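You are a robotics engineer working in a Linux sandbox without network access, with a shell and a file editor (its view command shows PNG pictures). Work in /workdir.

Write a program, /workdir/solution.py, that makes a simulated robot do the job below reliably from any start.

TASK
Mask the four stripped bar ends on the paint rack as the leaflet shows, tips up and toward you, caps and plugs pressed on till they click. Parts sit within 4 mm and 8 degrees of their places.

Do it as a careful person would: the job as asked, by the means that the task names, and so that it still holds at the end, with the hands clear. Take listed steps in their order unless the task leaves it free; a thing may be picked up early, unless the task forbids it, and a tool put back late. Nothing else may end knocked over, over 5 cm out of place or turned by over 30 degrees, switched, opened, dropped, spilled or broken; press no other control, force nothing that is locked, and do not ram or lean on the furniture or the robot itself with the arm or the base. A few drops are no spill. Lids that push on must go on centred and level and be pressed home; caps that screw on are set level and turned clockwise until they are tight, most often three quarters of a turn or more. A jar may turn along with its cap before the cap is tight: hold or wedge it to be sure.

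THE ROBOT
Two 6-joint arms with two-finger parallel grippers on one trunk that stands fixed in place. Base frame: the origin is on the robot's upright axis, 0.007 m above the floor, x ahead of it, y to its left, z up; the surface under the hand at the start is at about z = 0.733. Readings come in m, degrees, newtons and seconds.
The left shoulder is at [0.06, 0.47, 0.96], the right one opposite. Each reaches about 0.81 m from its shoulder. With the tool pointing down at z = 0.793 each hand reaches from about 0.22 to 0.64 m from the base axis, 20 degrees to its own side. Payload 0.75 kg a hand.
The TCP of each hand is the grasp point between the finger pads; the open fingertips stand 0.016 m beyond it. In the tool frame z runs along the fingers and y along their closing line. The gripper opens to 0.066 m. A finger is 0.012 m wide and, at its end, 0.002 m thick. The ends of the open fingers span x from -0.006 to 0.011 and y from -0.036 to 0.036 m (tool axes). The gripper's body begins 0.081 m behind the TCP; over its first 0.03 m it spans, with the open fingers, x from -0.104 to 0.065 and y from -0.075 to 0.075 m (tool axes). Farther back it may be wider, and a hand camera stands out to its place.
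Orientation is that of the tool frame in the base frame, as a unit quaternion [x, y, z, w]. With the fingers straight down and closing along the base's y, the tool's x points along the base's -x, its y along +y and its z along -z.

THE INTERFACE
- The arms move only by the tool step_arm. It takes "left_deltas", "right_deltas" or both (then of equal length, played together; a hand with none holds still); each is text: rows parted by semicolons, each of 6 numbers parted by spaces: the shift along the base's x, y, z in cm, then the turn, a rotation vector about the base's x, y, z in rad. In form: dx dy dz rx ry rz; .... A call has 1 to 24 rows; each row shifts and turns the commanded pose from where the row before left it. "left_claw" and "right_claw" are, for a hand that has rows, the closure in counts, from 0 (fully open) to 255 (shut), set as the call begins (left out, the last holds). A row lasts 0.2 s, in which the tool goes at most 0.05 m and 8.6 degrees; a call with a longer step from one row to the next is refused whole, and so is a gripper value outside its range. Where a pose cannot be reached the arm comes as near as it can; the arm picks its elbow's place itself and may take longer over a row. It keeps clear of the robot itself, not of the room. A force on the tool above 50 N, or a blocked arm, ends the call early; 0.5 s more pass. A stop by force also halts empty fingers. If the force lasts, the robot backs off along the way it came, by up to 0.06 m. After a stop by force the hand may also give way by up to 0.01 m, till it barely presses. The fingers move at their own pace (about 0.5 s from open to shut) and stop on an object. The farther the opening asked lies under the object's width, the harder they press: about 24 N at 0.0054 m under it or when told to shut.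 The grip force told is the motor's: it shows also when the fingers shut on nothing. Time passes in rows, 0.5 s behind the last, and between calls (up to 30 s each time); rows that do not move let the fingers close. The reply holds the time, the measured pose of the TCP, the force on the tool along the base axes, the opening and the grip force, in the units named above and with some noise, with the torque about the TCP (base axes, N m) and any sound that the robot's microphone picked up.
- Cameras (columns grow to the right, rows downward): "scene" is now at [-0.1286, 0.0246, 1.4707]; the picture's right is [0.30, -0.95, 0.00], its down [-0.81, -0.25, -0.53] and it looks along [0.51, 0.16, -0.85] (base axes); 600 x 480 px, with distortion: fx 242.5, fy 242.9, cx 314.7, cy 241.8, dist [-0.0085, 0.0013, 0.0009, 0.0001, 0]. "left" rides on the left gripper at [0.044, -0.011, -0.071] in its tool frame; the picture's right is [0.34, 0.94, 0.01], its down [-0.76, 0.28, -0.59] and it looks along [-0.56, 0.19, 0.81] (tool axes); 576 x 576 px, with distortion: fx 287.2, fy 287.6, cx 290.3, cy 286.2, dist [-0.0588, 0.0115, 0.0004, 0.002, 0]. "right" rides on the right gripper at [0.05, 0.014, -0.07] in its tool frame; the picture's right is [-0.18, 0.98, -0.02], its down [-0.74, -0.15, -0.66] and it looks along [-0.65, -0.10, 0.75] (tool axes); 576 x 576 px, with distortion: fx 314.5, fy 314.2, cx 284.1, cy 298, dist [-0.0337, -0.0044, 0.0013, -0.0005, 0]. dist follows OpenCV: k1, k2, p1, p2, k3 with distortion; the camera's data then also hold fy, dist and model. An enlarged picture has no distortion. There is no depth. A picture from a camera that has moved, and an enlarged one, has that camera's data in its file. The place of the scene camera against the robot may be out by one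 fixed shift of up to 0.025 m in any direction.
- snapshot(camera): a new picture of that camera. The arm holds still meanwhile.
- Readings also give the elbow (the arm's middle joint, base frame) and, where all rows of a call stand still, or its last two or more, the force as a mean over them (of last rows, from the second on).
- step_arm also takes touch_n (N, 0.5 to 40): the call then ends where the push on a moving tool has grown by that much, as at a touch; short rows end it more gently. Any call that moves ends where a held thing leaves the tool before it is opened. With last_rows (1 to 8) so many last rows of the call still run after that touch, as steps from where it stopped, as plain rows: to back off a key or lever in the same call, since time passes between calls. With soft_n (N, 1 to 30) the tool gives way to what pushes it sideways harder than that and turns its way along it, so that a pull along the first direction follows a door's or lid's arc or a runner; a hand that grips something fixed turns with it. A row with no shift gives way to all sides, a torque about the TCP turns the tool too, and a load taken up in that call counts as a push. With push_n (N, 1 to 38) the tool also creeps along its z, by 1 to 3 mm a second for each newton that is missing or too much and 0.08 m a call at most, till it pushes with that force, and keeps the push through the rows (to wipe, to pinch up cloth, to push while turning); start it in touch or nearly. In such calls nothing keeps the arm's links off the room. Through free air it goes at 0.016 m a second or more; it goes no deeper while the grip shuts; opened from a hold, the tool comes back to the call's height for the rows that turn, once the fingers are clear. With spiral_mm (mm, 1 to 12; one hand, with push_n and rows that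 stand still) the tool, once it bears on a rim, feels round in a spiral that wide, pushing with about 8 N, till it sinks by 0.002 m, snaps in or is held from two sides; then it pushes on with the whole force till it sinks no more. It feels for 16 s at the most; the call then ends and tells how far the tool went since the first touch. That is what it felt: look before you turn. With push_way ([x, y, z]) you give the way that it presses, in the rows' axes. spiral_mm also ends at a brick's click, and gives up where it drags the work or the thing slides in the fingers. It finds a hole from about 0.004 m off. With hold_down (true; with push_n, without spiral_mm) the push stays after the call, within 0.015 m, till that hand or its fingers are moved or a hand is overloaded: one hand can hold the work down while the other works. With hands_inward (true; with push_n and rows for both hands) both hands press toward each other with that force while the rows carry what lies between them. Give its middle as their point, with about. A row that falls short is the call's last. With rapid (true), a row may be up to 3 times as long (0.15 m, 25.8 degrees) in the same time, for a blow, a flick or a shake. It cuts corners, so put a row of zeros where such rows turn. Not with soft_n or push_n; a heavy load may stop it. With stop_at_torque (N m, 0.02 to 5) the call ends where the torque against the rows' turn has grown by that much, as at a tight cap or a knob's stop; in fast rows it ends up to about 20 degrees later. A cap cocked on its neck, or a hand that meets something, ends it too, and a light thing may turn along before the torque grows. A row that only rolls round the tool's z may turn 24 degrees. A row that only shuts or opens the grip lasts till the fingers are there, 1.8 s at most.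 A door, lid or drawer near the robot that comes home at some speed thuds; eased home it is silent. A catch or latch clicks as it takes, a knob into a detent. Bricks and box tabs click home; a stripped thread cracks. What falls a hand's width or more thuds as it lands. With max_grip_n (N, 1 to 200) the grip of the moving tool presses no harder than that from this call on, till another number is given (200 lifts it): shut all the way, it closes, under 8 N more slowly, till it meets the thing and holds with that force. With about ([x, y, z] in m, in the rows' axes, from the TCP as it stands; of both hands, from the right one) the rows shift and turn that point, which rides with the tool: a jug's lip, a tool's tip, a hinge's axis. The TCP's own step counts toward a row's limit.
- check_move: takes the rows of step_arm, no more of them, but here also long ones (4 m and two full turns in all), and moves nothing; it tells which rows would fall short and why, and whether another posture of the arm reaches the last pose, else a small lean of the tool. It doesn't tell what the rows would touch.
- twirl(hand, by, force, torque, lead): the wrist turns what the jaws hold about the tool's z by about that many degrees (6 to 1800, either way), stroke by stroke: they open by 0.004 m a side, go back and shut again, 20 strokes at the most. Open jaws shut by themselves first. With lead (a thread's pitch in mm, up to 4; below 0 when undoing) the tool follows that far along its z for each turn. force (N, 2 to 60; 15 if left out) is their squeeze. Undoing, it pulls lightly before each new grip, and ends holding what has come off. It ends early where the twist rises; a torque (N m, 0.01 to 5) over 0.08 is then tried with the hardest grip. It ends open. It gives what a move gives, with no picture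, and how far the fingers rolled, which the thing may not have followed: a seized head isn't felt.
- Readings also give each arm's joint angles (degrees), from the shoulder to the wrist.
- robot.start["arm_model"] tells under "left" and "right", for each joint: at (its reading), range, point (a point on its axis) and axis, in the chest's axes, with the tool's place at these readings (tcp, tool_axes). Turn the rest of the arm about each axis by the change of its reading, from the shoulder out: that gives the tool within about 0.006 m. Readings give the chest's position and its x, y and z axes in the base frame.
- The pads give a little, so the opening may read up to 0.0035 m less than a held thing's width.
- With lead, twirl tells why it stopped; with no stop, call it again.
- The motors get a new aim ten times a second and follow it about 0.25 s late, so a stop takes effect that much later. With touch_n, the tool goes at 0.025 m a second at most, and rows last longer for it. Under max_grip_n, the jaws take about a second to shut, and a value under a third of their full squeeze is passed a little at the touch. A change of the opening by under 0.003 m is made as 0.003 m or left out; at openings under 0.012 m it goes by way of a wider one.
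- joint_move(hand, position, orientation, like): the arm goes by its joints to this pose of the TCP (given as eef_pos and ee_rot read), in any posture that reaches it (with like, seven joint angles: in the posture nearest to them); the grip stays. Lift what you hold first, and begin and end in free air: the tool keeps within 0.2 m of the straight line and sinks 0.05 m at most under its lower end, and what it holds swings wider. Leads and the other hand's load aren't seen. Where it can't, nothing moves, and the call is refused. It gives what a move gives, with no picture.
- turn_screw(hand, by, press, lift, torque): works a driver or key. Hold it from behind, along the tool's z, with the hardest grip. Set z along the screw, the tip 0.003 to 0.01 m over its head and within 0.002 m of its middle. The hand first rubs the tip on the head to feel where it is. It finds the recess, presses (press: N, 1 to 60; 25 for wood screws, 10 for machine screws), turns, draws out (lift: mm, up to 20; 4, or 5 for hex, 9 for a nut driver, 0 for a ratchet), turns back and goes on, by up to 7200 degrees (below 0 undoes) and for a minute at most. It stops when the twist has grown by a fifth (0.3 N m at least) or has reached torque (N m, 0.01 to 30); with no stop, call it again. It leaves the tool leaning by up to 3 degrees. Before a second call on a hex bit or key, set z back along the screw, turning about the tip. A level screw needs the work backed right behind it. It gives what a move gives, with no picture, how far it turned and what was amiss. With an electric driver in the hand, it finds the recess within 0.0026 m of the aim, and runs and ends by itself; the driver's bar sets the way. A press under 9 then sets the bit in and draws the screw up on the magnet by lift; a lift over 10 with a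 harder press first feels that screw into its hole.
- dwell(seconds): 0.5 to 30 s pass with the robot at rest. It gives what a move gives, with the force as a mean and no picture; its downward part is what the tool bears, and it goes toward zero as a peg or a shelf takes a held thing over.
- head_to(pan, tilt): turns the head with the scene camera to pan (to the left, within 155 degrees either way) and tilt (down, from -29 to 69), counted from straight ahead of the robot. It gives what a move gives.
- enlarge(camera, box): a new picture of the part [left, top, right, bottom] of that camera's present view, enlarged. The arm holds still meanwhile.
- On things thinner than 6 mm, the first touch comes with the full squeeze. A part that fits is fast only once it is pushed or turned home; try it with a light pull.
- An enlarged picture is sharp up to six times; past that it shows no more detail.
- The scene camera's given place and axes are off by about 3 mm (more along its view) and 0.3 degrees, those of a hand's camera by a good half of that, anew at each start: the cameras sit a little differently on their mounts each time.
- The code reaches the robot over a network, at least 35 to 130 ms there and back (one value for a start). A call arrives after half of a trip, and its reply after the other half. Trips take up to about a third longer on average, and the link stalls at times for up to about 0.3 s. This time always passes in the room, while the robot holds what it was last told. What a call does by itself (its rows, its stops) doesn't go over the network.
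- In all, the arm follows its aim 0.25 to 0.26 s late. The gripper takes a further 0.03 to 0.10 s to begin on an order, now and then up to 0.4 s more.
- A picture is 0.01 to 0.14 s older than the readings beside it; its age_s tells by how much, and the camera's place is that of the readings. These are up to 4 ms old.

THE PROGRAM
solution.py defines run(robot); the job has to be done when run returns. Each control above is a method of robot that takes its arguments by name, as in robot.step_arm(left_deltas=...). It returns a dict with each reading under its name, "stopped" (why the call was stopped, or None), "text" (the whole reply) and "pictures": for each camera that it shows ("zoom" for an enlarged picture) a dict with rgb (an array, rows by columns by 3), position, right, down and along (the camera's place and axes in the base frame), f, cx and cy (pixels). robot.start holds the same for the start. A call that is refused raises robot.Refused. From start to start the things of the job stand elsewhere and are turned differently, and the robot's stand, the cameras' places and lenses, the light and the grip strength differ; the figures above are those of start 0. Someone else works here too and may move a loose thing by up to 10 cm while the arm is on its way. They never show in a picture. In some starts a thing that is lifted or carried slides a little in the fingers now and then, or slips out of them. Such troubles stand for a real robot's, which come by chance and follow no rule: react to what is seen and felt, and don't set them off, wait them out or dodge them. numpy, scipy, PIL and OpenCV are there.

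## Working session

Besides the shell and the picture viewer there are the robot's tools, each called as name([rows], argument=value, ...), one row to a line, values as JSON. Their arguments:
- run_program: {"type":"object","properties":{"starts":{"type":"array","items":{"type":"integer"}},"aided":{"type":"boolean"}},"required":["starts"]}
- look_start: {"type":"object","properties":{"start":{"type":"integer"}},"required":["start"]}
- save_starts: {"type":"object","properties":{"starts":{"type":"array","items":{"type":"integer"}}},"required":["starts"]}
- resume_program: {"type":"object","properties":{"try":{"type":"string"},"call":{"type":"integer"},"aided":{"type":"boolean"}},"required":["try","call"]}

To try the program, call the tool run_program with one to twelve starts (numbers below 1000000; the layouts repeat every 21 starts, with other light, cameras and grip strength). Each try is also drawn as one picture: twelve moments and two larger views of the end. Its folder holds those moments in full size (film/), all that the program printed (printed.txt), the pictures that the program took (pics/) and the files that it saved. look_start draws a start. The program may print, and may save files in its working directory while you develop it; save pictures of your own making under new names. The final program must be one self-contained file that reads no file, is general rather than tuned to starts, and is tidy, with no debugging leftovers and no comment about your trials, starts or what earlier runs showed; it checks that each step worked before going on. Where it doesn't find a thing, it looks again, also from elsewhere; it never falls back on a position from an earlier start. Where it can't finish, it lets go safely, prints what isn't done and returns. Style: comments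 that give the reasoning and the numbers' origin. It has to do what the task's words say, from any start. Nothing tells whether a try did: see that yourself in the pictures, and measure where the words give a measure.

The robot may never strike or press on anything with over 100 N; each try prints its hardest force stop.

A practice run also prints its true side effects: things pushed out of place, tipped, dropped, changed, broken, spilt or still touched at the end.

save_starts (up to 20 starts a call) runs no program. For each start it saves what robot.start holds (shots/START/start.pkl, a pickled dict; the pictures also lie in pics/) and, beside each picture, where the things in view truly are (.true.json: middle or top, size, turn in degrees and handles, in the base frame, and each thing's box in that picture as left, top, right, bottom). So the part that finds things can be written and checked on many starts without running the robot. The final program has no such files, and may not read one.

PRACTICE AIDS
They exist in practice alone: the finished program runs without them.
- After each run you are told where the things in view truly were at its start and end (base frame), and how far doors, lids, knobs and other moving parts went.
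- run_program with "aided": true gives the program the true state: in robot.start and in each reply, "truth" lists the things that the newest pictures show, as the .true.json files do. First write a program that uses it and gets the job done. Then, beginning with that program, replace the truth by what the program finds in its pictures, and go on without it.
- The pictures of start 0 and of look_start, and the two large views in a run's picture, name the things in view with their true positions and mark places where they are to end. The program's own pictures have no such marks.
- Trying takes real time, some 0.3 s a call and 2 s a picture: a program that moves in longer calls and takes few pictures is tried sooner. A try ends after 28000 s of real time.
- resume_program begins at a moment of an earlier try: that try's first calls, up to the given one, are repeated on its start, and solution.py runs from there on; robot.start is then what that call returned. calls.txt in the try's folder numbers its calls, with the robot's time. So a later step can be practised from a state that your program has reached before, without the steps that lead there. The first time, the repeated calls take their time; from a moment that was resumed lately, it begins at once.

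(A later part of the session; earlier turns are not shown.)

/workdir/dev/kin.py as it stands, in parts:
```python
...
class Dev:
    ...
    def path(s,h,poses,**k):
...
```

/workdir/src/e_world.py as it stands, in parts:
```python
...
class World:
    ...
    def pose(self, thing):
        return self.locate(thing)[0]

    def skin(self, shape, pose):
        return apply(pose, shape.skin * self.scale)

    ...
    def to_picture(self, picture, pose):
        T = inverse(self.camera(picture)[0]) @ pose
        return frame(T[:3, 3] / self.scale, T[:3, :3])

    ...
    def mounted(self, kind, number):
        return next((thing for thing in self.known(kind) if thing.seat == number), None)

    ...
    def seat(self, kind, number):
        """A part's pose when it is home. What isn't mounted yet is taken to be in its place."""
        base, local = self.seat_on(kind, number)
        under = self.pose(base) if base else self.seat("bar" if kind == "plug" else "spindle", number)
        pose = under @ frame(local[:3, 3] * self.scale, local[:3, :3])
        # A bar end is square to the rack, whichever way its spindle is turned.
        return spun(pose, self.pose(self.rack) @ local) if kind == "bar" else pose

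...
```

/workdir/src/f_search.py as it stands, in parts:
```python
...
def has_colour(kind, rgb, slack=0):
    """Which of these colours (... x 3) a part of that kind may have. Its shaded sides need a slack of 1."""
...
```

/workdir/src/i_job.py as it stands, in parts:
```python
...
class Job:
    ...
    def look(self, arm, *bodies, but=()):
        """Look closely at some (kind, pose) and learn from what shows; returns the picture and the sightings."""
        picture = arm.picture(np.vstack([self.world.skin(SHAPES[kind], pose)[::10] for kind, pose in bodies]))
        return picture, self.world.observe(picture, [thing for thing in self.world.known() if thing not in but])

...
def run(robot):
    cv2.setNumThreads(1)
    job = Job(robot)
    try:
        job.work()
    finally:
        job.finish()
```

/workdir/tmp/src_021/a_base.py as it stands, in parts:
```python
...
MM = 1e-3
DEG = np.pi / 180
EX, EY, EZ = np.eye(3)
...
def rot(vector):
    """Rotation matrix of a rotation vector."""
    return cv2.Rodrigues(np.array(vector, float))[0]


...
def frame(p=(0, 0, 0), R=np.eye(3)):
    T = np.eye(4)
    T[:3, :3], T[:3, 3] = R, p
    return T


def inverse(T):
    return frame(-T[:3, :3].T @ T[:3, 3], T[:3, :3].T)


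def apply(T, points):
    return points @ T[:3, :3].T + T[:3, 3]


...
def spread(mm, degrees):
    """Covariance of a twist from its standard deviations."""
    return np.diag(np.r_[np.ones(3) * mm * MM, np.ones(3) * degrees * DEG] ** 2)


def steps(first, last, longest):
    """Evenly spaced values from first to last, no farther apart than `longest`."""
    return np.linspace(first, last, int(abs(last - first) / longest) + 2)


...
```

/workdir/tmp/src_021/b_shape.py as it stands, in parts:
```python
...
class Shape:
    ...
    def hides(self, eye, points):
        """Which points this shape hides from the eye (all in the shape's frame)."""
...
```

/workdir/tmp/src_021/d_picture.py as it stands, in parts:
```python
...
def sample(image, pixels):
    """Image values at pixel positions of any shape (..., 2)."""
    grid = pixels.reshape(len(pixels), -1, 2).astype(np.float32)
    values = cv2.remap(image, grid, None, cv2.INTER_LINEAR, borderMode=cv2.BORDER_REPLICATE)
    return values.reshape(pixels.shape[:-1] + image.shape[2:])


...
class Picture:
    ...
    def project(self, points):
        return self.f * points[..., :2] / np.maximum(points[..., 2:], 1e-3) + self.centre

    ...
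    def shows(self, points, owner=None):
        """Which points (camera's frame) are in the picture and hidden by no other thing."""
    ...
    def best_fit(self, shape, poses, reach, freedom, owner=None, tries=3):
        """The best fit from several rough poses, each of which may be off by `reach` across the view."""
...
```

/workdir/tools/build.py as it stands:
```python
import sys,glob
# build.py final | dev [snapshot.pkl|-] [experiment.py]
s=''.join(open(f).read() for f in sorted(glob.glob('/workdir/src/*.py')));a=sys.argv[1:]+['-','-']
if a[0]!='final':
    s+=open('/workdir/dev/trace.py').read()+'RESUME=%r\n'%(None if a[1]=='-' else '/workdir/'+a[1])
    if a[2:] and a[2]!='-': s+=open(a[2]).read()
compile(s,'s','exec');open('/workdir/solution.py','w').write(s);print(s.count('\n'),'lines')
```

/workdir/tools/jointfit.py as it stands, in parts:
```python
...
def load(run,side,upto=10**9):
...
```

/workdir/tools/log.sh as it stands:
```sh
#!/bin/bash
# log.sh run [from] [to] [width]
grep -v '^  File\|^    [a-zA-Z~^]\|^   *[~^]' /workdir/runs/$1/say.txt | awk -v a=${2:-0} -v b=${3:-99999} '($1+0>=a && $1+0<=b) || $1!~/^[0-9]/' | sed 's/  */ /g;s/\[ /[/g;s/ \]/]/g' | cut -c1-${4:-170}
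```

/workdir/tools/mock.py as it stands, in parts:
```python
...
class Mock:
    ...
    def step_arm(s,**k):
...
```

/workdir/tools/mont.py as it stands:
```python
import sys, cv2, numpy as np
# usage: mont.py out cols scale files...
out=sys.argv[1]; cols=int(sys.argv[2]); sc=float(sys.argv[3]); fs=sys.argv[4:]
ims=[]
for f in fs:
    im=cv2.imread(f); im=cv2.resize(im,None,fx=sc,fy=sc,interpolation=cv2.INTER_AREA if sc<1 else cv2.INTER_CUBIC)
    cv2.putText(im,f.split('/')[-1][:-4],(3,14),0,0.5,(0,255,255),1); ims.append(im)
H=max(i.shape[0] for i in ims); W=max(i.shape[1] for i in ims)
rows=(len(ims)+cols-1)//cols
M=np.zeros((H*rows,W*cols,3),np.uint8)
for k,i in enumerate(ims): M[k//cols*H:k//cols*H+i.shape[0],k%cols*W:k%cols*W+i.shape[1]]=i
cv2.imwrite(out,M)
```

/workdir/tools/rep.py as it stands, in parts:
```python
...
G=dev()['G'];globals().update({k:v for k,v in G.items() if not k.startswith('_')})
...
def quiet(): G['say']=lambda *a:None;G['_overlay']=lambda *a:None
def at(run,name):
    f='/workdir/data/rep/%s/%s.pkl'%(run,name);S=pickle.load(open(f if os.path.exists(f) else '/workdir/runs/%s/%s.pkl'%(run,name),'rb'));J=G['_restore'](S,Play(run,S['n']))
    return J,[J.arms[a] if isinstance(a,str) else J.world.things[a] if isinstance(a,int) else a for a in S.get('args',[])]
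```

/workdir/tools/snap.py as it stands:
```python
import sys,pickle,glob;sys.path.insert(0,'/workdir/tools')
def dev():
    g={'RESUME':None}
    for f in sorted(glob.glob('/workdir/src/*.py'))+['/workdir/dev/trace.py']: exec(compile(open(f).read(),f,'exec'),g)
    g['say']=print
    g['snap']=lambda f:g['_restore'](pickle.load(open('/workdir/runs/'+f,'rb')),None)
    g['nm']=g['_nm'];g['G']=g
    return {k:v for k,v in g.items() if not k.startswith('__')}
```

```bash
cd /workdir && export OMP_NUM_THREADS=1; python - <<'EOF'
import pickle,glob,numpy as np
for d in sorted(glob.glob('/workdir/runs/02[015]_*')):
    L=pickle.load(open(d+'/log.pkl','rb'));ask={'left':0,'right':0};out=[];t=0
    for i,(n,k,r) in enumerate(L):
        if n!='step_arm': continue
        for h in ask:
            if h+'_claw' in k:
                c=k[h+'_claw']
                if 128<c<152 and 80<ask[h]<122 and k[h+'_deltas'].count(';')==1: out.append('%s%d:%.1f/%.0f/%.1fs%s'%(h[0],c,r[h+'_grip_width']*1000,r[h+'_gripper_force'],r['clock']-t,'!' if r['stopped'] else ''))
                ask[h]=c
        t=r['clock']
    print(d[18:],*out[:16])
L=pickle.load(open('/workdir/runs/025_start214/log.pkl','rb'));print(L[320][1],[l for l in L[320][2]['text'].split('\n') if not l.startswith(('left','chest'))])
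EOF
```

```text
start0
start1
start2
start4 r143:30.0/7/1.2s r143:30.4/6/1.9s
start5 l147:29.4/8/1.4s l147:29.5/8/1.1s l147:29.7/6/1.1s r147:29.5/7/1.1s
start6
start7 r141:31.0/10/2.0s r141:30.7/8/1.7s l141:31.0/10/1.9s l141:31.0/10/1.9s r141:31.0/10/1.9s
start8
start10 r144:29.7/6/1.2s r144:30.1/6/1.2s r144:30.4/6/1.4s r144:30.4/5/1.3s l144:30.1/6/1.2s
start11 r148:29.4/5/1.2s r148:29.5/5/1.2s r148:29.3/6/1.3s l148:29.3/4/1.0s
start13 r139:31.4/10/1.4s r139:31.4/9/1.9s l139:31.4/10/1.4s r139:31.4/7/1.5s
start14 l142:30.7/10/1.9s r142:30.7/9/1.4s l142:30.4/9/1.0s l142:30.7/9/1.5s l142:30.7/9/1.9s
start15 l148:29.4/6/1.5s r148:29.4/7/1.4s r148:29.0/6/1.9s r148:29.0/7/1.8s
start16 l145:29.9/7/1.2s l145:29.9/8/1.2s l145:29.6/8/1.2s l145:29.9/8/2.4s l145:29.9/8/1.2s l145:29.6/8/1.3s
start17 r143:30.6/8/1.0s l143:30.7/8/1.3s l143:30.3/7/1.2s l143:30.9/7/2.0s r143:30.7/8/1.2s
start9 l142:30.4/5/1.2s l142:30.4/6/1.5s r142:30.4/8/1.2s r142:31.3/12/1.3s l142:30.4/8/1.4s r142:30.2/6/1.4s
start207 l136:33.0/6/1.0s l136:33.0/6/1.2s l136:33.0/6/1.3s r136:32.6/6/1.2s r136:33.0/6/1.3s
start208 l140:31.6/6/1.1s l140:32.0/6/1.2s l140:32.0/5/1.1s l140:32.0/6/1.2s l140:31.6/6/1.1s r140:32.0/6/1.1s
start210 l137:32.0/8/1.2s l137:32.0/6/1.3s l137:31.8/7/1.3s l137:32.0/8/1.2s
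start211 l148:29.6/6/1.2s l148:29.4/5/1.0s l148:29.6/5/1.2s l148:29.4/6/1.2s
start212 r149:28.8/6/1.4s l149:28.8/7/1.4s l149:29.1/7/1.4s l149:29.1/7/1.4s r149:29.1/8/1.1s
start213 r148:29.3/5/1.2s r148:29.1/6/1.2s r148:29.0/7/1.6s l148:29.0/5/1.2s l148:29.0/8/1.2s r148:29.3/6/1.2s
start214 r143:30.0/8/1.9s r143:26.6/24/1.7s! r143:26.6/26/1.9s! r143:30.0/8/1.4s r143:27.0/25/1.6s! r143:27.0/25/1.6s! r143:26.6/25/1.6s! r143:26.6/24/1.9s! r143:27.0/25/1.6s! r143:30.0/8/1.4s r143:27.0/26/1.7s! r143:26.6/24/1.5s! r143:30.3/8/1.9s r143:27.0/24/1.7s! r143:27.0/25/1.8s! r143:30.0/8/1.3s
start222 r133:33.2/6/1.2s r133:33.4/7/1.1s r133:33.0/6/1.2s r133:33.4/6/1.3s l133:33.4/7/1.3s
{'right_claw': 143, 'right_deltas': '0.00 0.00 0.00 0.000 0.000 0.000;0.00 0.00 0.00 0.000 0.000 0.000'} ['clock: 505.4', 'right_eef_pos: [0.4696, -0.1156, 0.7612]', 'right_ee_rot: [0.827, -0.558, 0.051, 0.038]', 'right_ft_force: [-7.0, -7.8, 1.2]', 'right_mean force: [16.11, 14.36, -3.35]', 'right_ft_torque: [0.17, -0.28, 0.08]', 'right_grip_width: 0.0266', 'right_gripper_force: 24.4', 'right_joint angles: [43.3, 54.6, 0.0, 60.1, -7.3, 68.4, -65.8]', 'right_elbow: [0.2629, -0.278, 1.0849]', "right joints allow a turn about the tool's z of: [240.0, -110.0]", 'head pan, tilt: [0.0, 50.0]', 'stopped in row 2 (right hand): the held thing left the tool; the commanded pose is now the measured one']
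```

```bash
cd /workdir && export OMP_NUM_THREADS=1; for r in 021_start10 021_start11 021_start13 021_start17 025_start210 021_start9; do grep -A7 "stopped in" runs/$r/say.txt | awk '/!! stopped/{f=1;print substr($0,1,80);next} f&&/ (line|travel) /{print;f=0}' | sed 's/  */ /g' | cut -c1-110; done; tools/log.sh 025_start213 718 740 200 | grep -v "see scene"; tools/log.sh 025_start222 785 800 200 | grep -v "see scene"
cat > dev/expC.py <<'EOF'


def experiment(J):
    R=J.robot;Z='0 0 0 0 0 0;0 0 0 0 0 0'
    for name,k in (('143',dict(right_claw=143)),('140',dict(right_claw=140)),('146',dict(right_claw=146)),('150',dict(right_claw=150)),('143m8',dict(right_claw=143,max_grip_n=8)),('255m6',dict(right_claw=255,max_grip_n=6)),('143m14',dict(right_claw=143,max_grip_n=14))):
        out=[]
        for i in range(5):
            t=R.step_arm(right_deltas=Z,right_claw=93)['clock'];r=R.step_arm(right_deltas=Z,**k);s=R.step_arm(right_deltas=Z)
            out.append('%.1f/%.0f/%.1fs%s>%.1f'%(r['right_grip_width']*1e3,r['right_gripper_force'],r['clock']-t,'!' if r['stopped'] else '',s['right_grip_width']*1e3))
        print(name,*out)
EOF
python tools/build.py dev runs/025_start214/s0314.pkl dev/expC.py
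```

```text
 716 1150.9 !! stopped in row 2 (left hand): the force on the tool passed its
 717 1153.0 line [0.6014 0.0043 0.8789] [ 2.1 -2.8 15.8] [-0.8 -0.8 0.2] F [ 21.4 -20.4 -2.7] w 5.9/0.0
 733 1170.8 !! stopped in row 2 (left hand): the force on the tool passed its
 734 1172.8 line [0.6025 0.0046 0.879 ] [ 3.1 -2.6 14.2] [-0.7 -0.9 0.2] F [ 23.1 -17.9 -2.3] w 5.9/0.0
 186 300.1 !! stopped in row 6 (right hand): the held thing left the tool; t
 187 305.1 travel right [ 0.3 -0.45 1.058] [ 3.4 4.3 14.2] [ 0.8 -1.5 0. ] q [ 5. -23. 110. 1. 91. 5.] cpu 0.0
 689 1040.3 !! stopped in row 3 (right hand): the force on the tool passed it
 690 1045.5 travel right [ 0.3 -0.45 1.058] [ 5.1 2.1 17. ] [ 0.1 -1.7 0.2] q [ 5. -22. 110. -0. 91. 5.] cpu 0
 887 1340.2 !! stopped in row 3 (right hand): the force on the tool passed it
 888 1345.7 travel right [ 0.3 -0.45 1.058] [ 4.7 4.1 18.7] [ 0.2 -2.3 0. ] q [ 6. -23. 110. -0. 91. 6.] cpu 0
 691 1067.2 !! stopped in row 3 (right hand): the force on the tool passed it
 694 1074.7 travel right [ 0.3 -0.45 1.051] [ 5.3 3.4 20.5] [ 0. -2.3 0. ] q [ 6. -23. 110. -0. 90. 5.] cpu 0.
 716 1098.0 !! stopped in row 3 (right hand): the force on the tool passed it
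 719 1105.3 travel right [ 0.3 -0.45 1.051] [ 4.4 3. 17.8] [-0. -2.1 -0.1] q [ 6. -23. 111. -0. 90. 6.] cpu 0.
 880 1356.6 !! stopped in row 3 (right hand): the held thing left the tool; t
 883 1364.1 travel right [ 0.3 -0.45 1.051] [ 4.8 4.1 17.5] [ 1. -1.6 0.2] q [ 5. -22. 111. 1. 90. 5.] cpu 0.1
 227 358.2 !! stopped in row 6 (left hand): the held thing left the tool; 
 228 363.3 travel left [0.3 0.45 1.053] [ 3.9 -2.1 15.9] [ 1. -1.4 -0.2] q [ -6. -22. 111. 1. 91. -6.] cpu 0.0
 709 1110.2 !! stopped in row 3 (left hand): the force on the tool passed its
 711 1116.5 travel left [0.3 0.45 1.053] [ 4. -1.9 14.3] [1.1 0.2 1. ] q [ -6. -21. 110. 1. 92. -7.] cpu 0.0
 209 321.0 !! stopped in row 5 (left hand): the held thing left the tool; th
 210 325.7 travel left [0.3 0.45 1.045] [ 3.5 -4.3 12.3] [-0.9 -2. 1.1] q [ -5. -23. 113. -1. 88. -6.] cpu 0.0
 462 734.9 !! stopped in row 9 (right hand): the held thing left the tool; t
 463 739.5 travel right [ 0.3 -0.45 1.049] [ 6.1 2.6 11.4] [ 0.9 -1.1 -0.3] q [ 5. -22. 112. 1. 89. 5.] cpu 0.
 723 1086.7 sight bar2 q 0.59 #12/26 [-0.6 -0.2 -0.2] [-0.8 0.3 -0.1]
 723 1086.7 sight bar3 q 0.84 #12/26 [-1.6 0. -0.5] [0.8 1.2 -0.1]
 723 1086.7 sight bar0 q 0.78 #13/26 [-0.1 -0.7 -0.4] [-3.7 1.1 0.2]
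 723 1086.7 sight bar1 q 0.85 #13/26 [-1.6 -0.3 -1.3] [-0.9 0.4 0.1]
 723 1086.7 search_by_hand ..
 723 1086.7 square bar2
 724 1092.6 travel right [0.539 -0.201 0.867] [-0. -0.8 -3.7] [-0.2 0.5 -0.] q [30. 44. 60. -2. 74. 37.] cpu 0.0
 725 1092.6 see right cap3:64/1 bar0:71/7 collar3:65/1 wob [-0. 0.2 -0.2] [0. -0.1 0.1]
 725 1092.6 sight bar2 None None
 725 1092.6 MISHAP a mounted bar doesn't show where it was
 725 1092.6 free_hands
 725 1092.6 take_stock
 725 1092.6 overview
 726 1097.7 travel right [0.3 -0.45 1.058] [0.1 0.9 3.5] [0.4 -0.3 -0.7] q [5. -23. 112. 0. 90. 6.] cpu 0.0
 732 1097.7 sight bar2 q 0.59 #14/26 [1.1 -0.1 -0.4] [0.2 -0.5 0.1]
 732 1097.7 sight bar3 q 0.87 #12/26 [-1.4 -0.1 -1.4] [0. 0. 0.]
 732 1097.7 sight bar0 q 0.75 #13/26 [-0.4 -0.3 -0.1] [-1.3 0.8 0.3]
 732 1097.7 sight bar1 q 0.86 #13/26 [-1.2 -0.1 -1.5] [-0.2 -0.1 0.1]
 732 1097.7 search_by_hand ..
 732 1097.7 take_stock
 732 1097.7 overview
 738 1097.7 sight bar2 q 0.61 #12/26 [-1. 0.1 -0.] [-0.1 0.5 -0.]
 738 1097.7 sight bar3 q 0.85 #13/26 [-0.5 -0.1 -2.4] [-0.1 -0.7 -0.]
 738 1097.7 sight bar0 q 0.75 #13/26 [-0.4 -0.2 -0.2] [-1. 0.7 0.3]
 738 1097.7 sight bar1 q 0.85 #12/26 [-2.4 -0. -0.7] [0. 0.7 0.1]
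 738 1097.7 search_by_hand ..
 738 1097.7 square bar3
 739 1105.1 travel right [0.559 -0.045 0.868] [-1.1 0.1 -4.] [-0.6 0.5 0.5] q [42. 54. 45. -5. 58. 51.] cpu 0.0
 740 1105.1 see right cap2:77/1 bar1:82/3 rack2:89/2 spindle2:90/1 wob [0.1 -0.3 0.3] [0. 0. 0.1] | bar1 moved [-0.7 0.2 0.4] [-0.1 0.2 0.] | spindle2 moved [-0.2 -1.1 -0.7] [-1.6 1.1 0.1]
 740 1105.1 sight bar3 q 0.65 #8/18 [1.7 0.2 -0.6] [-0.7 -1.1 -0.2]
 786 1233.3 sight bar2 q 0.72 #13/26 [-0.6 0.1 -0.8] [0.3 0.4 -0.1]
 786 1233.3 sight bar3 q 0.79 #12/26 [-1.7 0.1 -2.8] [-0.3 -0.2 -0.1]
 786 1233.3 sight bar0 q 0.75 #12/26 [-0.1 0.7 -1.5] [0.1 -0.6 -1.]
 786 1233.3 sight bar1 q 0.72 #13/26 [0.1 -0.1 1.4] [0.1 0.6 0.]
 786 1233.3 search_by_hand ..
 786 1233.3 square bar1
 787 1239.8 travel right [0.517 -0.199 0.866] [-0.3 -0.9 -2.8] [0. 0.3 0.6] q [31. 39. 68. -2. 70. 39.] cpu 0.0
 788 1239.8 see right holder3:100/1 cap3:74/1 bar3:85/3 collar1:73/3 wob [-0.4 0.1 0.7] [0.1 0. -0.]
 788 1239.8 sight bar1 q 0.67 #9/18 [2.1 -0.2 -0.7] [-0. -1.6 -0.]
 789 1242.7 line [0.5157 -0.1979 0.8222] [-0.4 -0.4 -0.4] [0.1 -0.1 -0.2] F [4.2 1.3 4.4] w 33.0/0.1
 789 1242.7 settle 0 [-0.4 -0.4 0.6] [0.1 -0.1 -0.2] q [31. 43. 71. -1. 64. 40.]
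 790 1243.9 grip 23.8 F [-5.2 -4.6 2.5] w 23.9/0.1
 791 1245.5 line [0.5159 -0.1962 0.8212] [0.3 0.6 1.1] [0.2 0.1 0.3] F [-16.5 -10.4 1.8] w 23.9/0.1
 792 1246.8 settle 1 [-1.1 -0.1 1.] [0.1 0.5 -0.] q [31. 43. 70. -1. 65. 41.]
 793 1248.9 grip 33.2 F [11. 7. 0.4] w 33.0/0.0
 794 1251.3 line [0.5158 -0.196 0.8665] [-0.4 -0.5 -0.4] [-0.5 0.3 -0.5] F [-1.1 0. -7.4] w 33.0/0.1
 795 1251.3 see right bar3:81/1 holder3:98/0 cap3:71/0 collar1:77/2 wob [-0.3 0.1 0.6] [0. 0. -0.]
 795 1251.3 sight bar1 None None
 795 1251.3 MISHAP a mounted bar doesn't show where it was
 795 1251.3 free_hands
 795 1251.3 take_stock
 795 1251.3 overview
 796 1256.5 travel right [0.3 -0.45 1.05] [0.5 0.3 3.] [0.1 -0.5 0.1] q [5. -23. 114. 0. 88. 5.] cpu 0.0
2638 lines
```

resume_program(try="025_start214", call=320)

```text
start 214: the program ran to its end; ended at 651 s after 105 calls; force stops 0; side effects: mk cap is still touched; picture: runs/026_start214/film.png
truly, at the start (base frame, m): wooden spindle middle [0.466, 0.162, 0.776], turned -73.0 degrees; masking collar middle [0.412, -0.039, 0.746], turned -91.0 degrees; stripped bar end middle [0.576, 0.122, 0.762], turned 152.0 degrees; wooden spindle middle [0.402, 0.171, 0.776], turned 76.0 degrees; masking collar middle [0.48, -0.042, 0.746], turned -133.0 degrees; stripped bar end middle [0.563, 0.028, 0.762], turned 155.0 degrees; wooden spindle middle [0.427, -0.416, 0.776], turned -24.0 degrees; masking collar middle [0.438, -0.229, 0.746], turned 1.0 degrees; stripped bar end middle [0.492, -0.294, 0.762], turned 180.0 degrees; wooden spindle middle [0.426, -0.184, 0.776], turned 21.0 degrees; masking collar middle [0.407, -0.142, 0.746], turned -55.0 degrees; stripped bar end middle [0.472, -0.375, 0.762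], turned 166.0 degrees; masking cap middle [0.472, -0.118, 0.749], turned 96.0 degrees; masking plug middle [0.354, 0.044, 0.759], turned 128.0 degrees; masking cap middle [0.314, -0.299, 0.749], turned 33.0 degrees; masking plug middle [0.338, 0.002, 0.759], turned -89.0 degrees
truly, at the end (base frame, m): wooden spindle middle [0.588, -0.115, 0.794], turned -114.0 degrees; masking collar middle [0.588, -0.114, 0.793], turned -95.0 degrees; stripped bar end middle [0.576, 0.122, 0.762], turned 152.0 degrees; wooden spindle middle [0.6, -0.055, 0.794], turned 82.0 degrees; masking collar middle [0.6, -0.055, 0.793], turned -103.0 degrees; stripped bar end middle [0.563, 0.028, 0.762], turned 155.0 degrees; wooden spindle middle [0.566, -0.234, 0.794], turned -6.0 degrees; masking collar middle [0.566, -0.233, 0.793], turned -21.0 degrees; stripped bar end middle [0.492, -0.294, 0.762], turned 180.0 degrees; wooden spindle middle [0.577, -0.174, 0.794], turned 27.0 degrees; masking collar middle [0.577, -0.174, 0.793], turned -69.0 degrees; stripped bar end middle [0.472, -0.375, 0.762], turned 166.0 degrees; masking cap middle [0.471, -0.118, 0.749], turned 97.0 degrees; masking plug middle [0.354, 0.044, 0.759], turned 128.0 degrees; masking cap middle [0.314, -0.299, 0.749], turned 33.0 degrees; masking plug middle [0.338, 0.002, 0.759], turned -89.0 degrees
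143 26.6/24/1.7s!>26.6 26.6/25/2.0s!>26.6 30.0/7/1.9s!>30.0 26.6/24/2.0s!>26.6 27.0/24/1.6s!>27.0
140 29.6/8/1.7s!>29.6 30.7/2/1.7s!>30.7 30.7/2/1.6s!>30.7 29.6/8/1.6s!>29.6 30.0/6/1.3s>30.0
146 29.2/10/1.8s>29.2 26.6/26/1.6s!>26.6 26.6/27/1.7s!>26.6 26.6/27/1.6s!>26.6 29.2/9/1.9s>29.2
150 28.9/13/1.9s>28.9 28.9/12/1.8s>28.9 28.9/12/1.8s>28.9 28.9/12/2.1s>28.9 28.9/12/1.8s>28.9
143m8 30.0/7/1.6s>30.0 30.3/5/1.5s>30.3 30.3/5/1.7s>30.3 30.3/5/1.8s>30.3 30.3/6/1.7s>30.3
255m6 30.7/4/1.8s>30.7 30.7/4/1.8s>30.7 30.0/6/1.6s>30.0 30.3/5/1.8s>30.3 30.3/5/1.8s>30.3
143m14 30.0/7/1.4s>30.0 30.0/8/1.4s>30.0 30.0/7/1.3s>30.0 29.6/7/1.3s>29.6 30.0/8/1.3s>30.0
```

```bash
cd /workdir && export OMP_NUM_THREADS=1; python tools/mont.py tmp/m.png 3 .7 runs/025_start213/o0725.jpg runs/025_start222/o0788.jpg runs/025_start222/o0795.jpg; grep -h "square\|inspect \(bar\|cap\|plug\)" runs/025_start2{13,22,14}/say.txt | awk '{printf "%s:%s %s%s; ", $1,$4,($3=="square"?"SQ":$6),$NF}' | cut -c1-1800
```

```text
309:bar3 1.3[-0.3]; 333:bar2 0.8[-1.3]; 364:bar0 1.8[-0.2]; 410:bar1 1.7[-1.2]; 440:cap3 1.9[-0.4]; 457:cap3 1.7[1.7]; 476:cap0 1.1[0.3]; 495:cap0 0.1[0.8]; 521:cap2 0.8[-1.5]; 541:cap2 0.0[1.3]; 576:cap1 0.7[0.0]; 594:cap1 0.5[0.3]; 625:plug2 -0.5[0.8]; 657:plug1 0.1[1.4]; 684:plug3 0.5[1.9]; 715:plug0 0.1[1.7]; 723:bar2 SQbar2; 738:bar3 SQbar3; 317:bar1 1.6[0.8]; 341:bar3 1.0[-0.4]; 369:bar0 1.0[0.4]; 416:bar2 1.8[-0.4]; 444:cap3 0.9[2.2]; 462:cap3 0.4[1.9]; 489:cap2 0.7[-0.1]; 507:cap2 -0.3[-2.2]; 532:cap0 0.5[-0.0]; 550:cap0 0.2[-0.2]; 576:cap1 0.4[-0.5]; 600:cap1 -0.1[1.5]; 631:plug1 0.0[-3.0]; 657:plug0 0.1[-0.0]; 688:plug2 1.0[2.9]; 717:plug3 0.2[2.0]; 725:bar2 SQbar2; 746:bar0 SQbar0; 765:bar0 SQbar0; 786:bar1 SQbar1; 393:bar3 0.8[0.7]; 424:bar2 0.8[-0.6]; 459:bar1 1.9[-3.3]; 507:bar0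 0.3[0.2]; 624:cap0 0.3[-0.6]; 635:cap0 -0.6[-1.5]; 691:cap2 0.9[-0.4]; 708:cap2 -0.0[0.6]; 765:cap3 0.7[1.4]; 781:cap3 1.2[1.9]; 811:cap1 2.2[0.5]; 835:cap1 1.1[0.2]; 861:cap1 1.1[2.4]; 873:cap1 0.2[1.8]; 904:plug2 0.1[0.7]; 932:plug1 -0.1[2.0]; 963:plug0 -0.1[-1.3]; 992:plug3 0.8[2.0]; 1000:bar3 SQbar3; 1015:bar0 SQbar0; 
```

View /workdir/tmp/m.png

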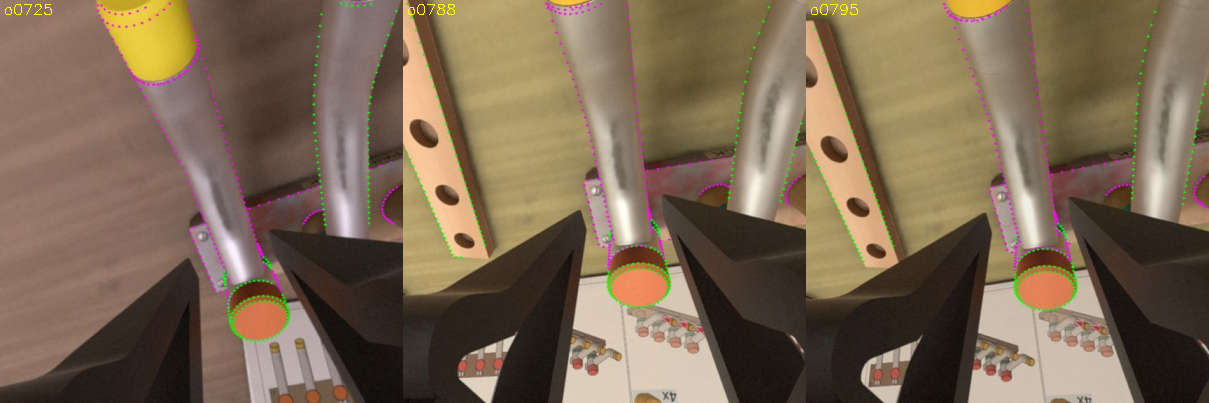

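```bash
cd /workdir && export OMP_NUM_THREADS=1; cat tools/replay.py; cat tools/rep.py | head -30; cat tools/brief.py; diff <(cat src/*.py) <(head -n $(cat src/*.py | wc -l) runs/025_start213/solution.py 2>/dev/null) | head -5; ls runs/025_start213 | grep -v "^[os][0-9]"
```

```text
# replay.py run : feeds the logged replies through the run's own solution.py; dumps data/rep/run/iNNNN.pkl (state before each inspect/take_stock/look_at_held) and colour samples
import sys,os,pickle,json,glob,shutil,cv2,numpy as np
def pic(f):
    d=json.load(open(f[:-3]+'json'));d['rgb']=cv2.imread(f)[:,:,::-1].copy();return d
class Play:
    class Refused(Exception): pass
    def __init__(s,run,n=0):
        s.d='/workdir/runs/'+run;s.L=pickle.load(open(s.d+'/log.pkl','rb'));s.n=n
        f=s.d+'/start.pkl';s.start=pickle.load(open(f if os.path.exists(f) else '/workdir/shots/%s/start.pkl'%run.split('start')[1],'rb'))
    def __getattr__(s,name):
        def f(**k):
            if s.n>=len(s.L): raise KeyboardInterrupt('end of log')
            nm,kk,r=s.L[s.n];s.n+=1
            if nm!=name: raise KeyboardInterrupt('diverged at %d %s/%s'%(s.n,nm,name))
            if name not in('enlarge','snapshot'): return dict(r,pictures={})
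            F=sorted(glob.glob(s.d+'/pics/*.png'),key=lambda p:int(os.path.basename(p).split('_')[0]));p=F[-1-sum(l[0] in('enlarge','snapshot') for l in s.L[s.n:])]
            return dict(r,pictures={os.path.basename(p)[:-4].split('_')[1]:pic(p)})
        return f
if __name__=='__main__':
    run=sys.argv[1];g={};exec(compile(open('/workdir/runs/%s/solution.py'%run).read(),'sol','exec'),g)
    out='/workdir/data/rep/'+run;shutil.rmtree(out,True);os.makedirs(out);os.chdir(out);g['_overlay']=lambda *a:None;D=g['_D'];J=g['Job'];W=g['World'];cols=[]
    def hook(name):
        f=getattr(J,name)
        def h(s,*a,**k):
            S=g['_snap'](s);S['args']=[x.side if isinstance(x,g['Arm']) else s.world.things.index(x) if isinstance(x,g['Thing']) else x for x in a];pickle.dump(S,open('%s%04d.pkl'%(name,D.n),'wb'));return f(s,*a,**k)
        setattr(J,name,h)
    for n in('inspect','take_stock','look_at_held'): hook(n)
    ab=W.absorb
    def absorb(s,p,ss):
        r=ab(s,p,ss)
        for t,si in r.items():
            if t.kind in g['ORDER']:
                P=t.shape.skin[::7];P=g['apply'](si.pose,P[~t.shape.hides(g['inverse'](si.pose)[:3,3],P)]);px=p.project(P[p.shows(P,t)])
                if len(px): cols.append((t.kind,p.camera,D.n,si.quality,g['sample'](p.smooth,px)))
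        return r
    W.absorb=absorb
    try: g['run'](Play(run))
    except KeyboardInterrupt as e: print(e)
    pickle.dump(cols,open('cols.pkl','wb'));print(run,D.n)
# offline: J,args=at('020_start7','inspect0479') -> Job with the current code, fed by the recorded try
import sys,os,pickle,glob;sys.path.insert(0,'/workdir/tools')
from snap import *
from replay import Play
G=dev()['G'];globals().update({k:v for k,v in G.items() if not k.startswith('_')})
os.makedirs('/workdir/tmp/o',exist_ok=True);os.chdir('/workdir/tmp/o')
def quiet(): G['say']=lambda *a:None;G['_overlay']=lambda *a:None
def at(run,name):
    f='/workdir/data/rep/%s/%s.pkl'%(run,name);S=pickle.load(open(f if os.path.exists(f) else '/workdir/runs/%s/%s.pkl'%(run,name),'rb'));J=G['_restore'](S,Play(run,S['n']))
    return J,[J.arms[a] if isinstance(a,str) else J.world.things[a] if isinstance(a,int) else a for a in S.get('args',[])]
# brief.py run... : one line per op (only the unusual ones unless -v)
import sys,re
V='-v' in sys.argv
for r in [a for a in sys.argv[1:] if a!='-v']:
    L=[re.sub(' +',' ',l.strip()) for l in open('/workdir/runs/%s/say.txt'%r)];out=[];slides=0;cur=''
    for l in L:
        p=l.split(' ',2)
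        if len(p)<3 or not p[0].isdigit():
            if 'Error' in l: out.append(l[:100])
            continue
        n,t=p[0],p[2]
        if t.startswith('PLAN'): cur=t[6:].split(',')[0];slides=0;V and out.append('\n'+n+':'+cur)
        elif t.startswith('slide'):
            slides+=1
            if slides>1+cur.startswith('bar'): out.append('%s:retry-%s'%(n,cur))
        elif t.startswith('MISHAP'): out.append('%s:[%s %s]'%(n,cur,t[7:90]))
        elif t.startswith(('press','reseat','drag','remount')): slides=-9;cur=t.split()[1];(V or not t.startswith('press cap')) and out.append(n+':'+t.replace(' ','-'))
        elif t.startswith('!!') and (V or "None ['heard: snap']" not in t): out.append(n+':'+(t[3:110] if t[3:7]!='None' else t[9:70]))
        elif t.startswith('END'): out.append('%s/%ss %s'%(n,p[1],t))
    print(r,' '.join(out))
calls.txt
clutter.png
film
film.png
log.pkl
pics
printed.txt
say.txt
solution.py
start.pkl
```

```bash
cd /workdir && export OMP_NUM_THREADS=1; sed -i "s/for n in('inspect','take_stock','look_at_held'): hook(n)/for n in('inspect','take_stock','look_at_held','look_at_swing'): hook(n)/" tools/replay.py; sed -i "s/cur.startswith('bar')/cur.startswith(('bar','plug'))/; s/'drag','remount'/'square','remount'/" tools/brief.py; (python tools/replay.py 025_start213 & python tools/replay.py 025_start222; wait; python tools/replay.py 025_start214) 2>&1 | grep -v Setback; python - <<'EOF'
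import sys;sys.path.insert(0,'/workdir/tools')
from rep import *
quiet()
sc=G['shows_colour']
for run in('025_start213','025_start222','025_start214'):
  for f in sorted(glob.glob('/workdir/data/rep/%s/look_at_swing*'%run)):
    J,(arm,t)=at(run,os.path.basename(f)[:-4]);W=J.world
    p=J.look(arm,(t.kind,W.pose(t)),but=[W.mounted(k,t.seat) for k in('bar','plug')])[0]
    pivot=W.seat('bar',t.seat);yaws=steps(-20,20,2.5)*DEG;out=[]
    for u in(t,W.mounted('plug',t.seat)):
        poses=[W.to_picture(p,pivot@frame(R=rot(EZ*y))@inverse(pivot)@W.pose(u)) for y in yaws]
        s=p.best_fit(u.shape,poses,4*MM,spread(2,3),u,tries=4)
        if not s: out.append('none');continue
        P=u.shape.skin[::7];P=apply(s.pose,P[~u.shape.hides(inverse(s.pose)[:3,3],P)]);c=sample(p.smooth,p.project(P[p.shows(P,u)]))
        out.append('%s q %.2f n %d col %.2f yaw %.1f'%(u.kind,s.quality,(s.merit/s.quality)**4,has_colour(u.kind,c,1).mean() if len(c) else -1,yaws[s.choice]/DEG))
    print(run[9:],f[-8:-4],*out)
EOF
```

```text
All four bar ends are masked.
025_start213 759
All four bar ends are masked.
025_start222 808
All four bar ends are masked.
025_start214 1034
213 0724 bar q 0.40 n 122 col 0.99 yaw 1.2 plug q 0.85 n 46 col 1.00 yaw -1.2
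213 0739 bar q 0.65 n 110 col 0.99 yaw -1.2 plug q 0.93 n 19 col 1.00 yaw 1.2
213 0751 bar q 0.64 n 114 col 0.99 yaw -1.2 plug q 0.82 n 21 col 0.91 yaw 1.2
222 0726 bar q 0.78 n 101 col 0.85 yaw 1.2 plug q 0.23 n 44 col 1.00 yaw 15.3
222 0738 bar q 0.75 n 100 col 0.85 yaw -1.2 plug q 0.20 n 44 col 1.00 yaw 20.0
222 0748 bar q 0.86 n 127 col 0.77 yaw 1.2 plug q 0.86 n 51 col 0.90 yaw 1.2
222 0756 bar q 0.78 n 119 col 0.73 yaw 3.5 plug q 0.84 n 46 col 0.88 yaw 3.5
222 0767 bar q 0.85 n 130 col 0.71 yaw -1.2 plug q 0.88 n 59 col 0.95 yaw 1.2
222 0777 bar q 0.75 n 116 col 0.72 yaw -1.2 plug q 0.85 n 51 col 0.92 yaw 3.5
222 0787 bar q 0.67 n 111 col 0.84 yaw 1.2 plug q 0.20 n 66 col 0.92 yaw 15.3
222 0794 bar q 0.35 n 111 col 0.64 yaw -3.5 plug q 0.19 n 73 col 1.00 yaw 12.9
214 1001 bar q 0.41 n 88 col 0.91 yaw 1.2 plug q 0.85 n 66 col 1.00 yaw -1.2
214 1016 bar q 0.74 n 109 col 1.00 yaw -1.2 plug q 0.93 n 35 col 1.00 yaw -1.2
214 1026 bar q 0.71 n 109 col 0.99 yaw 1.2 plug q 0.92 n 49 col 1.00 yaw 1.2
```

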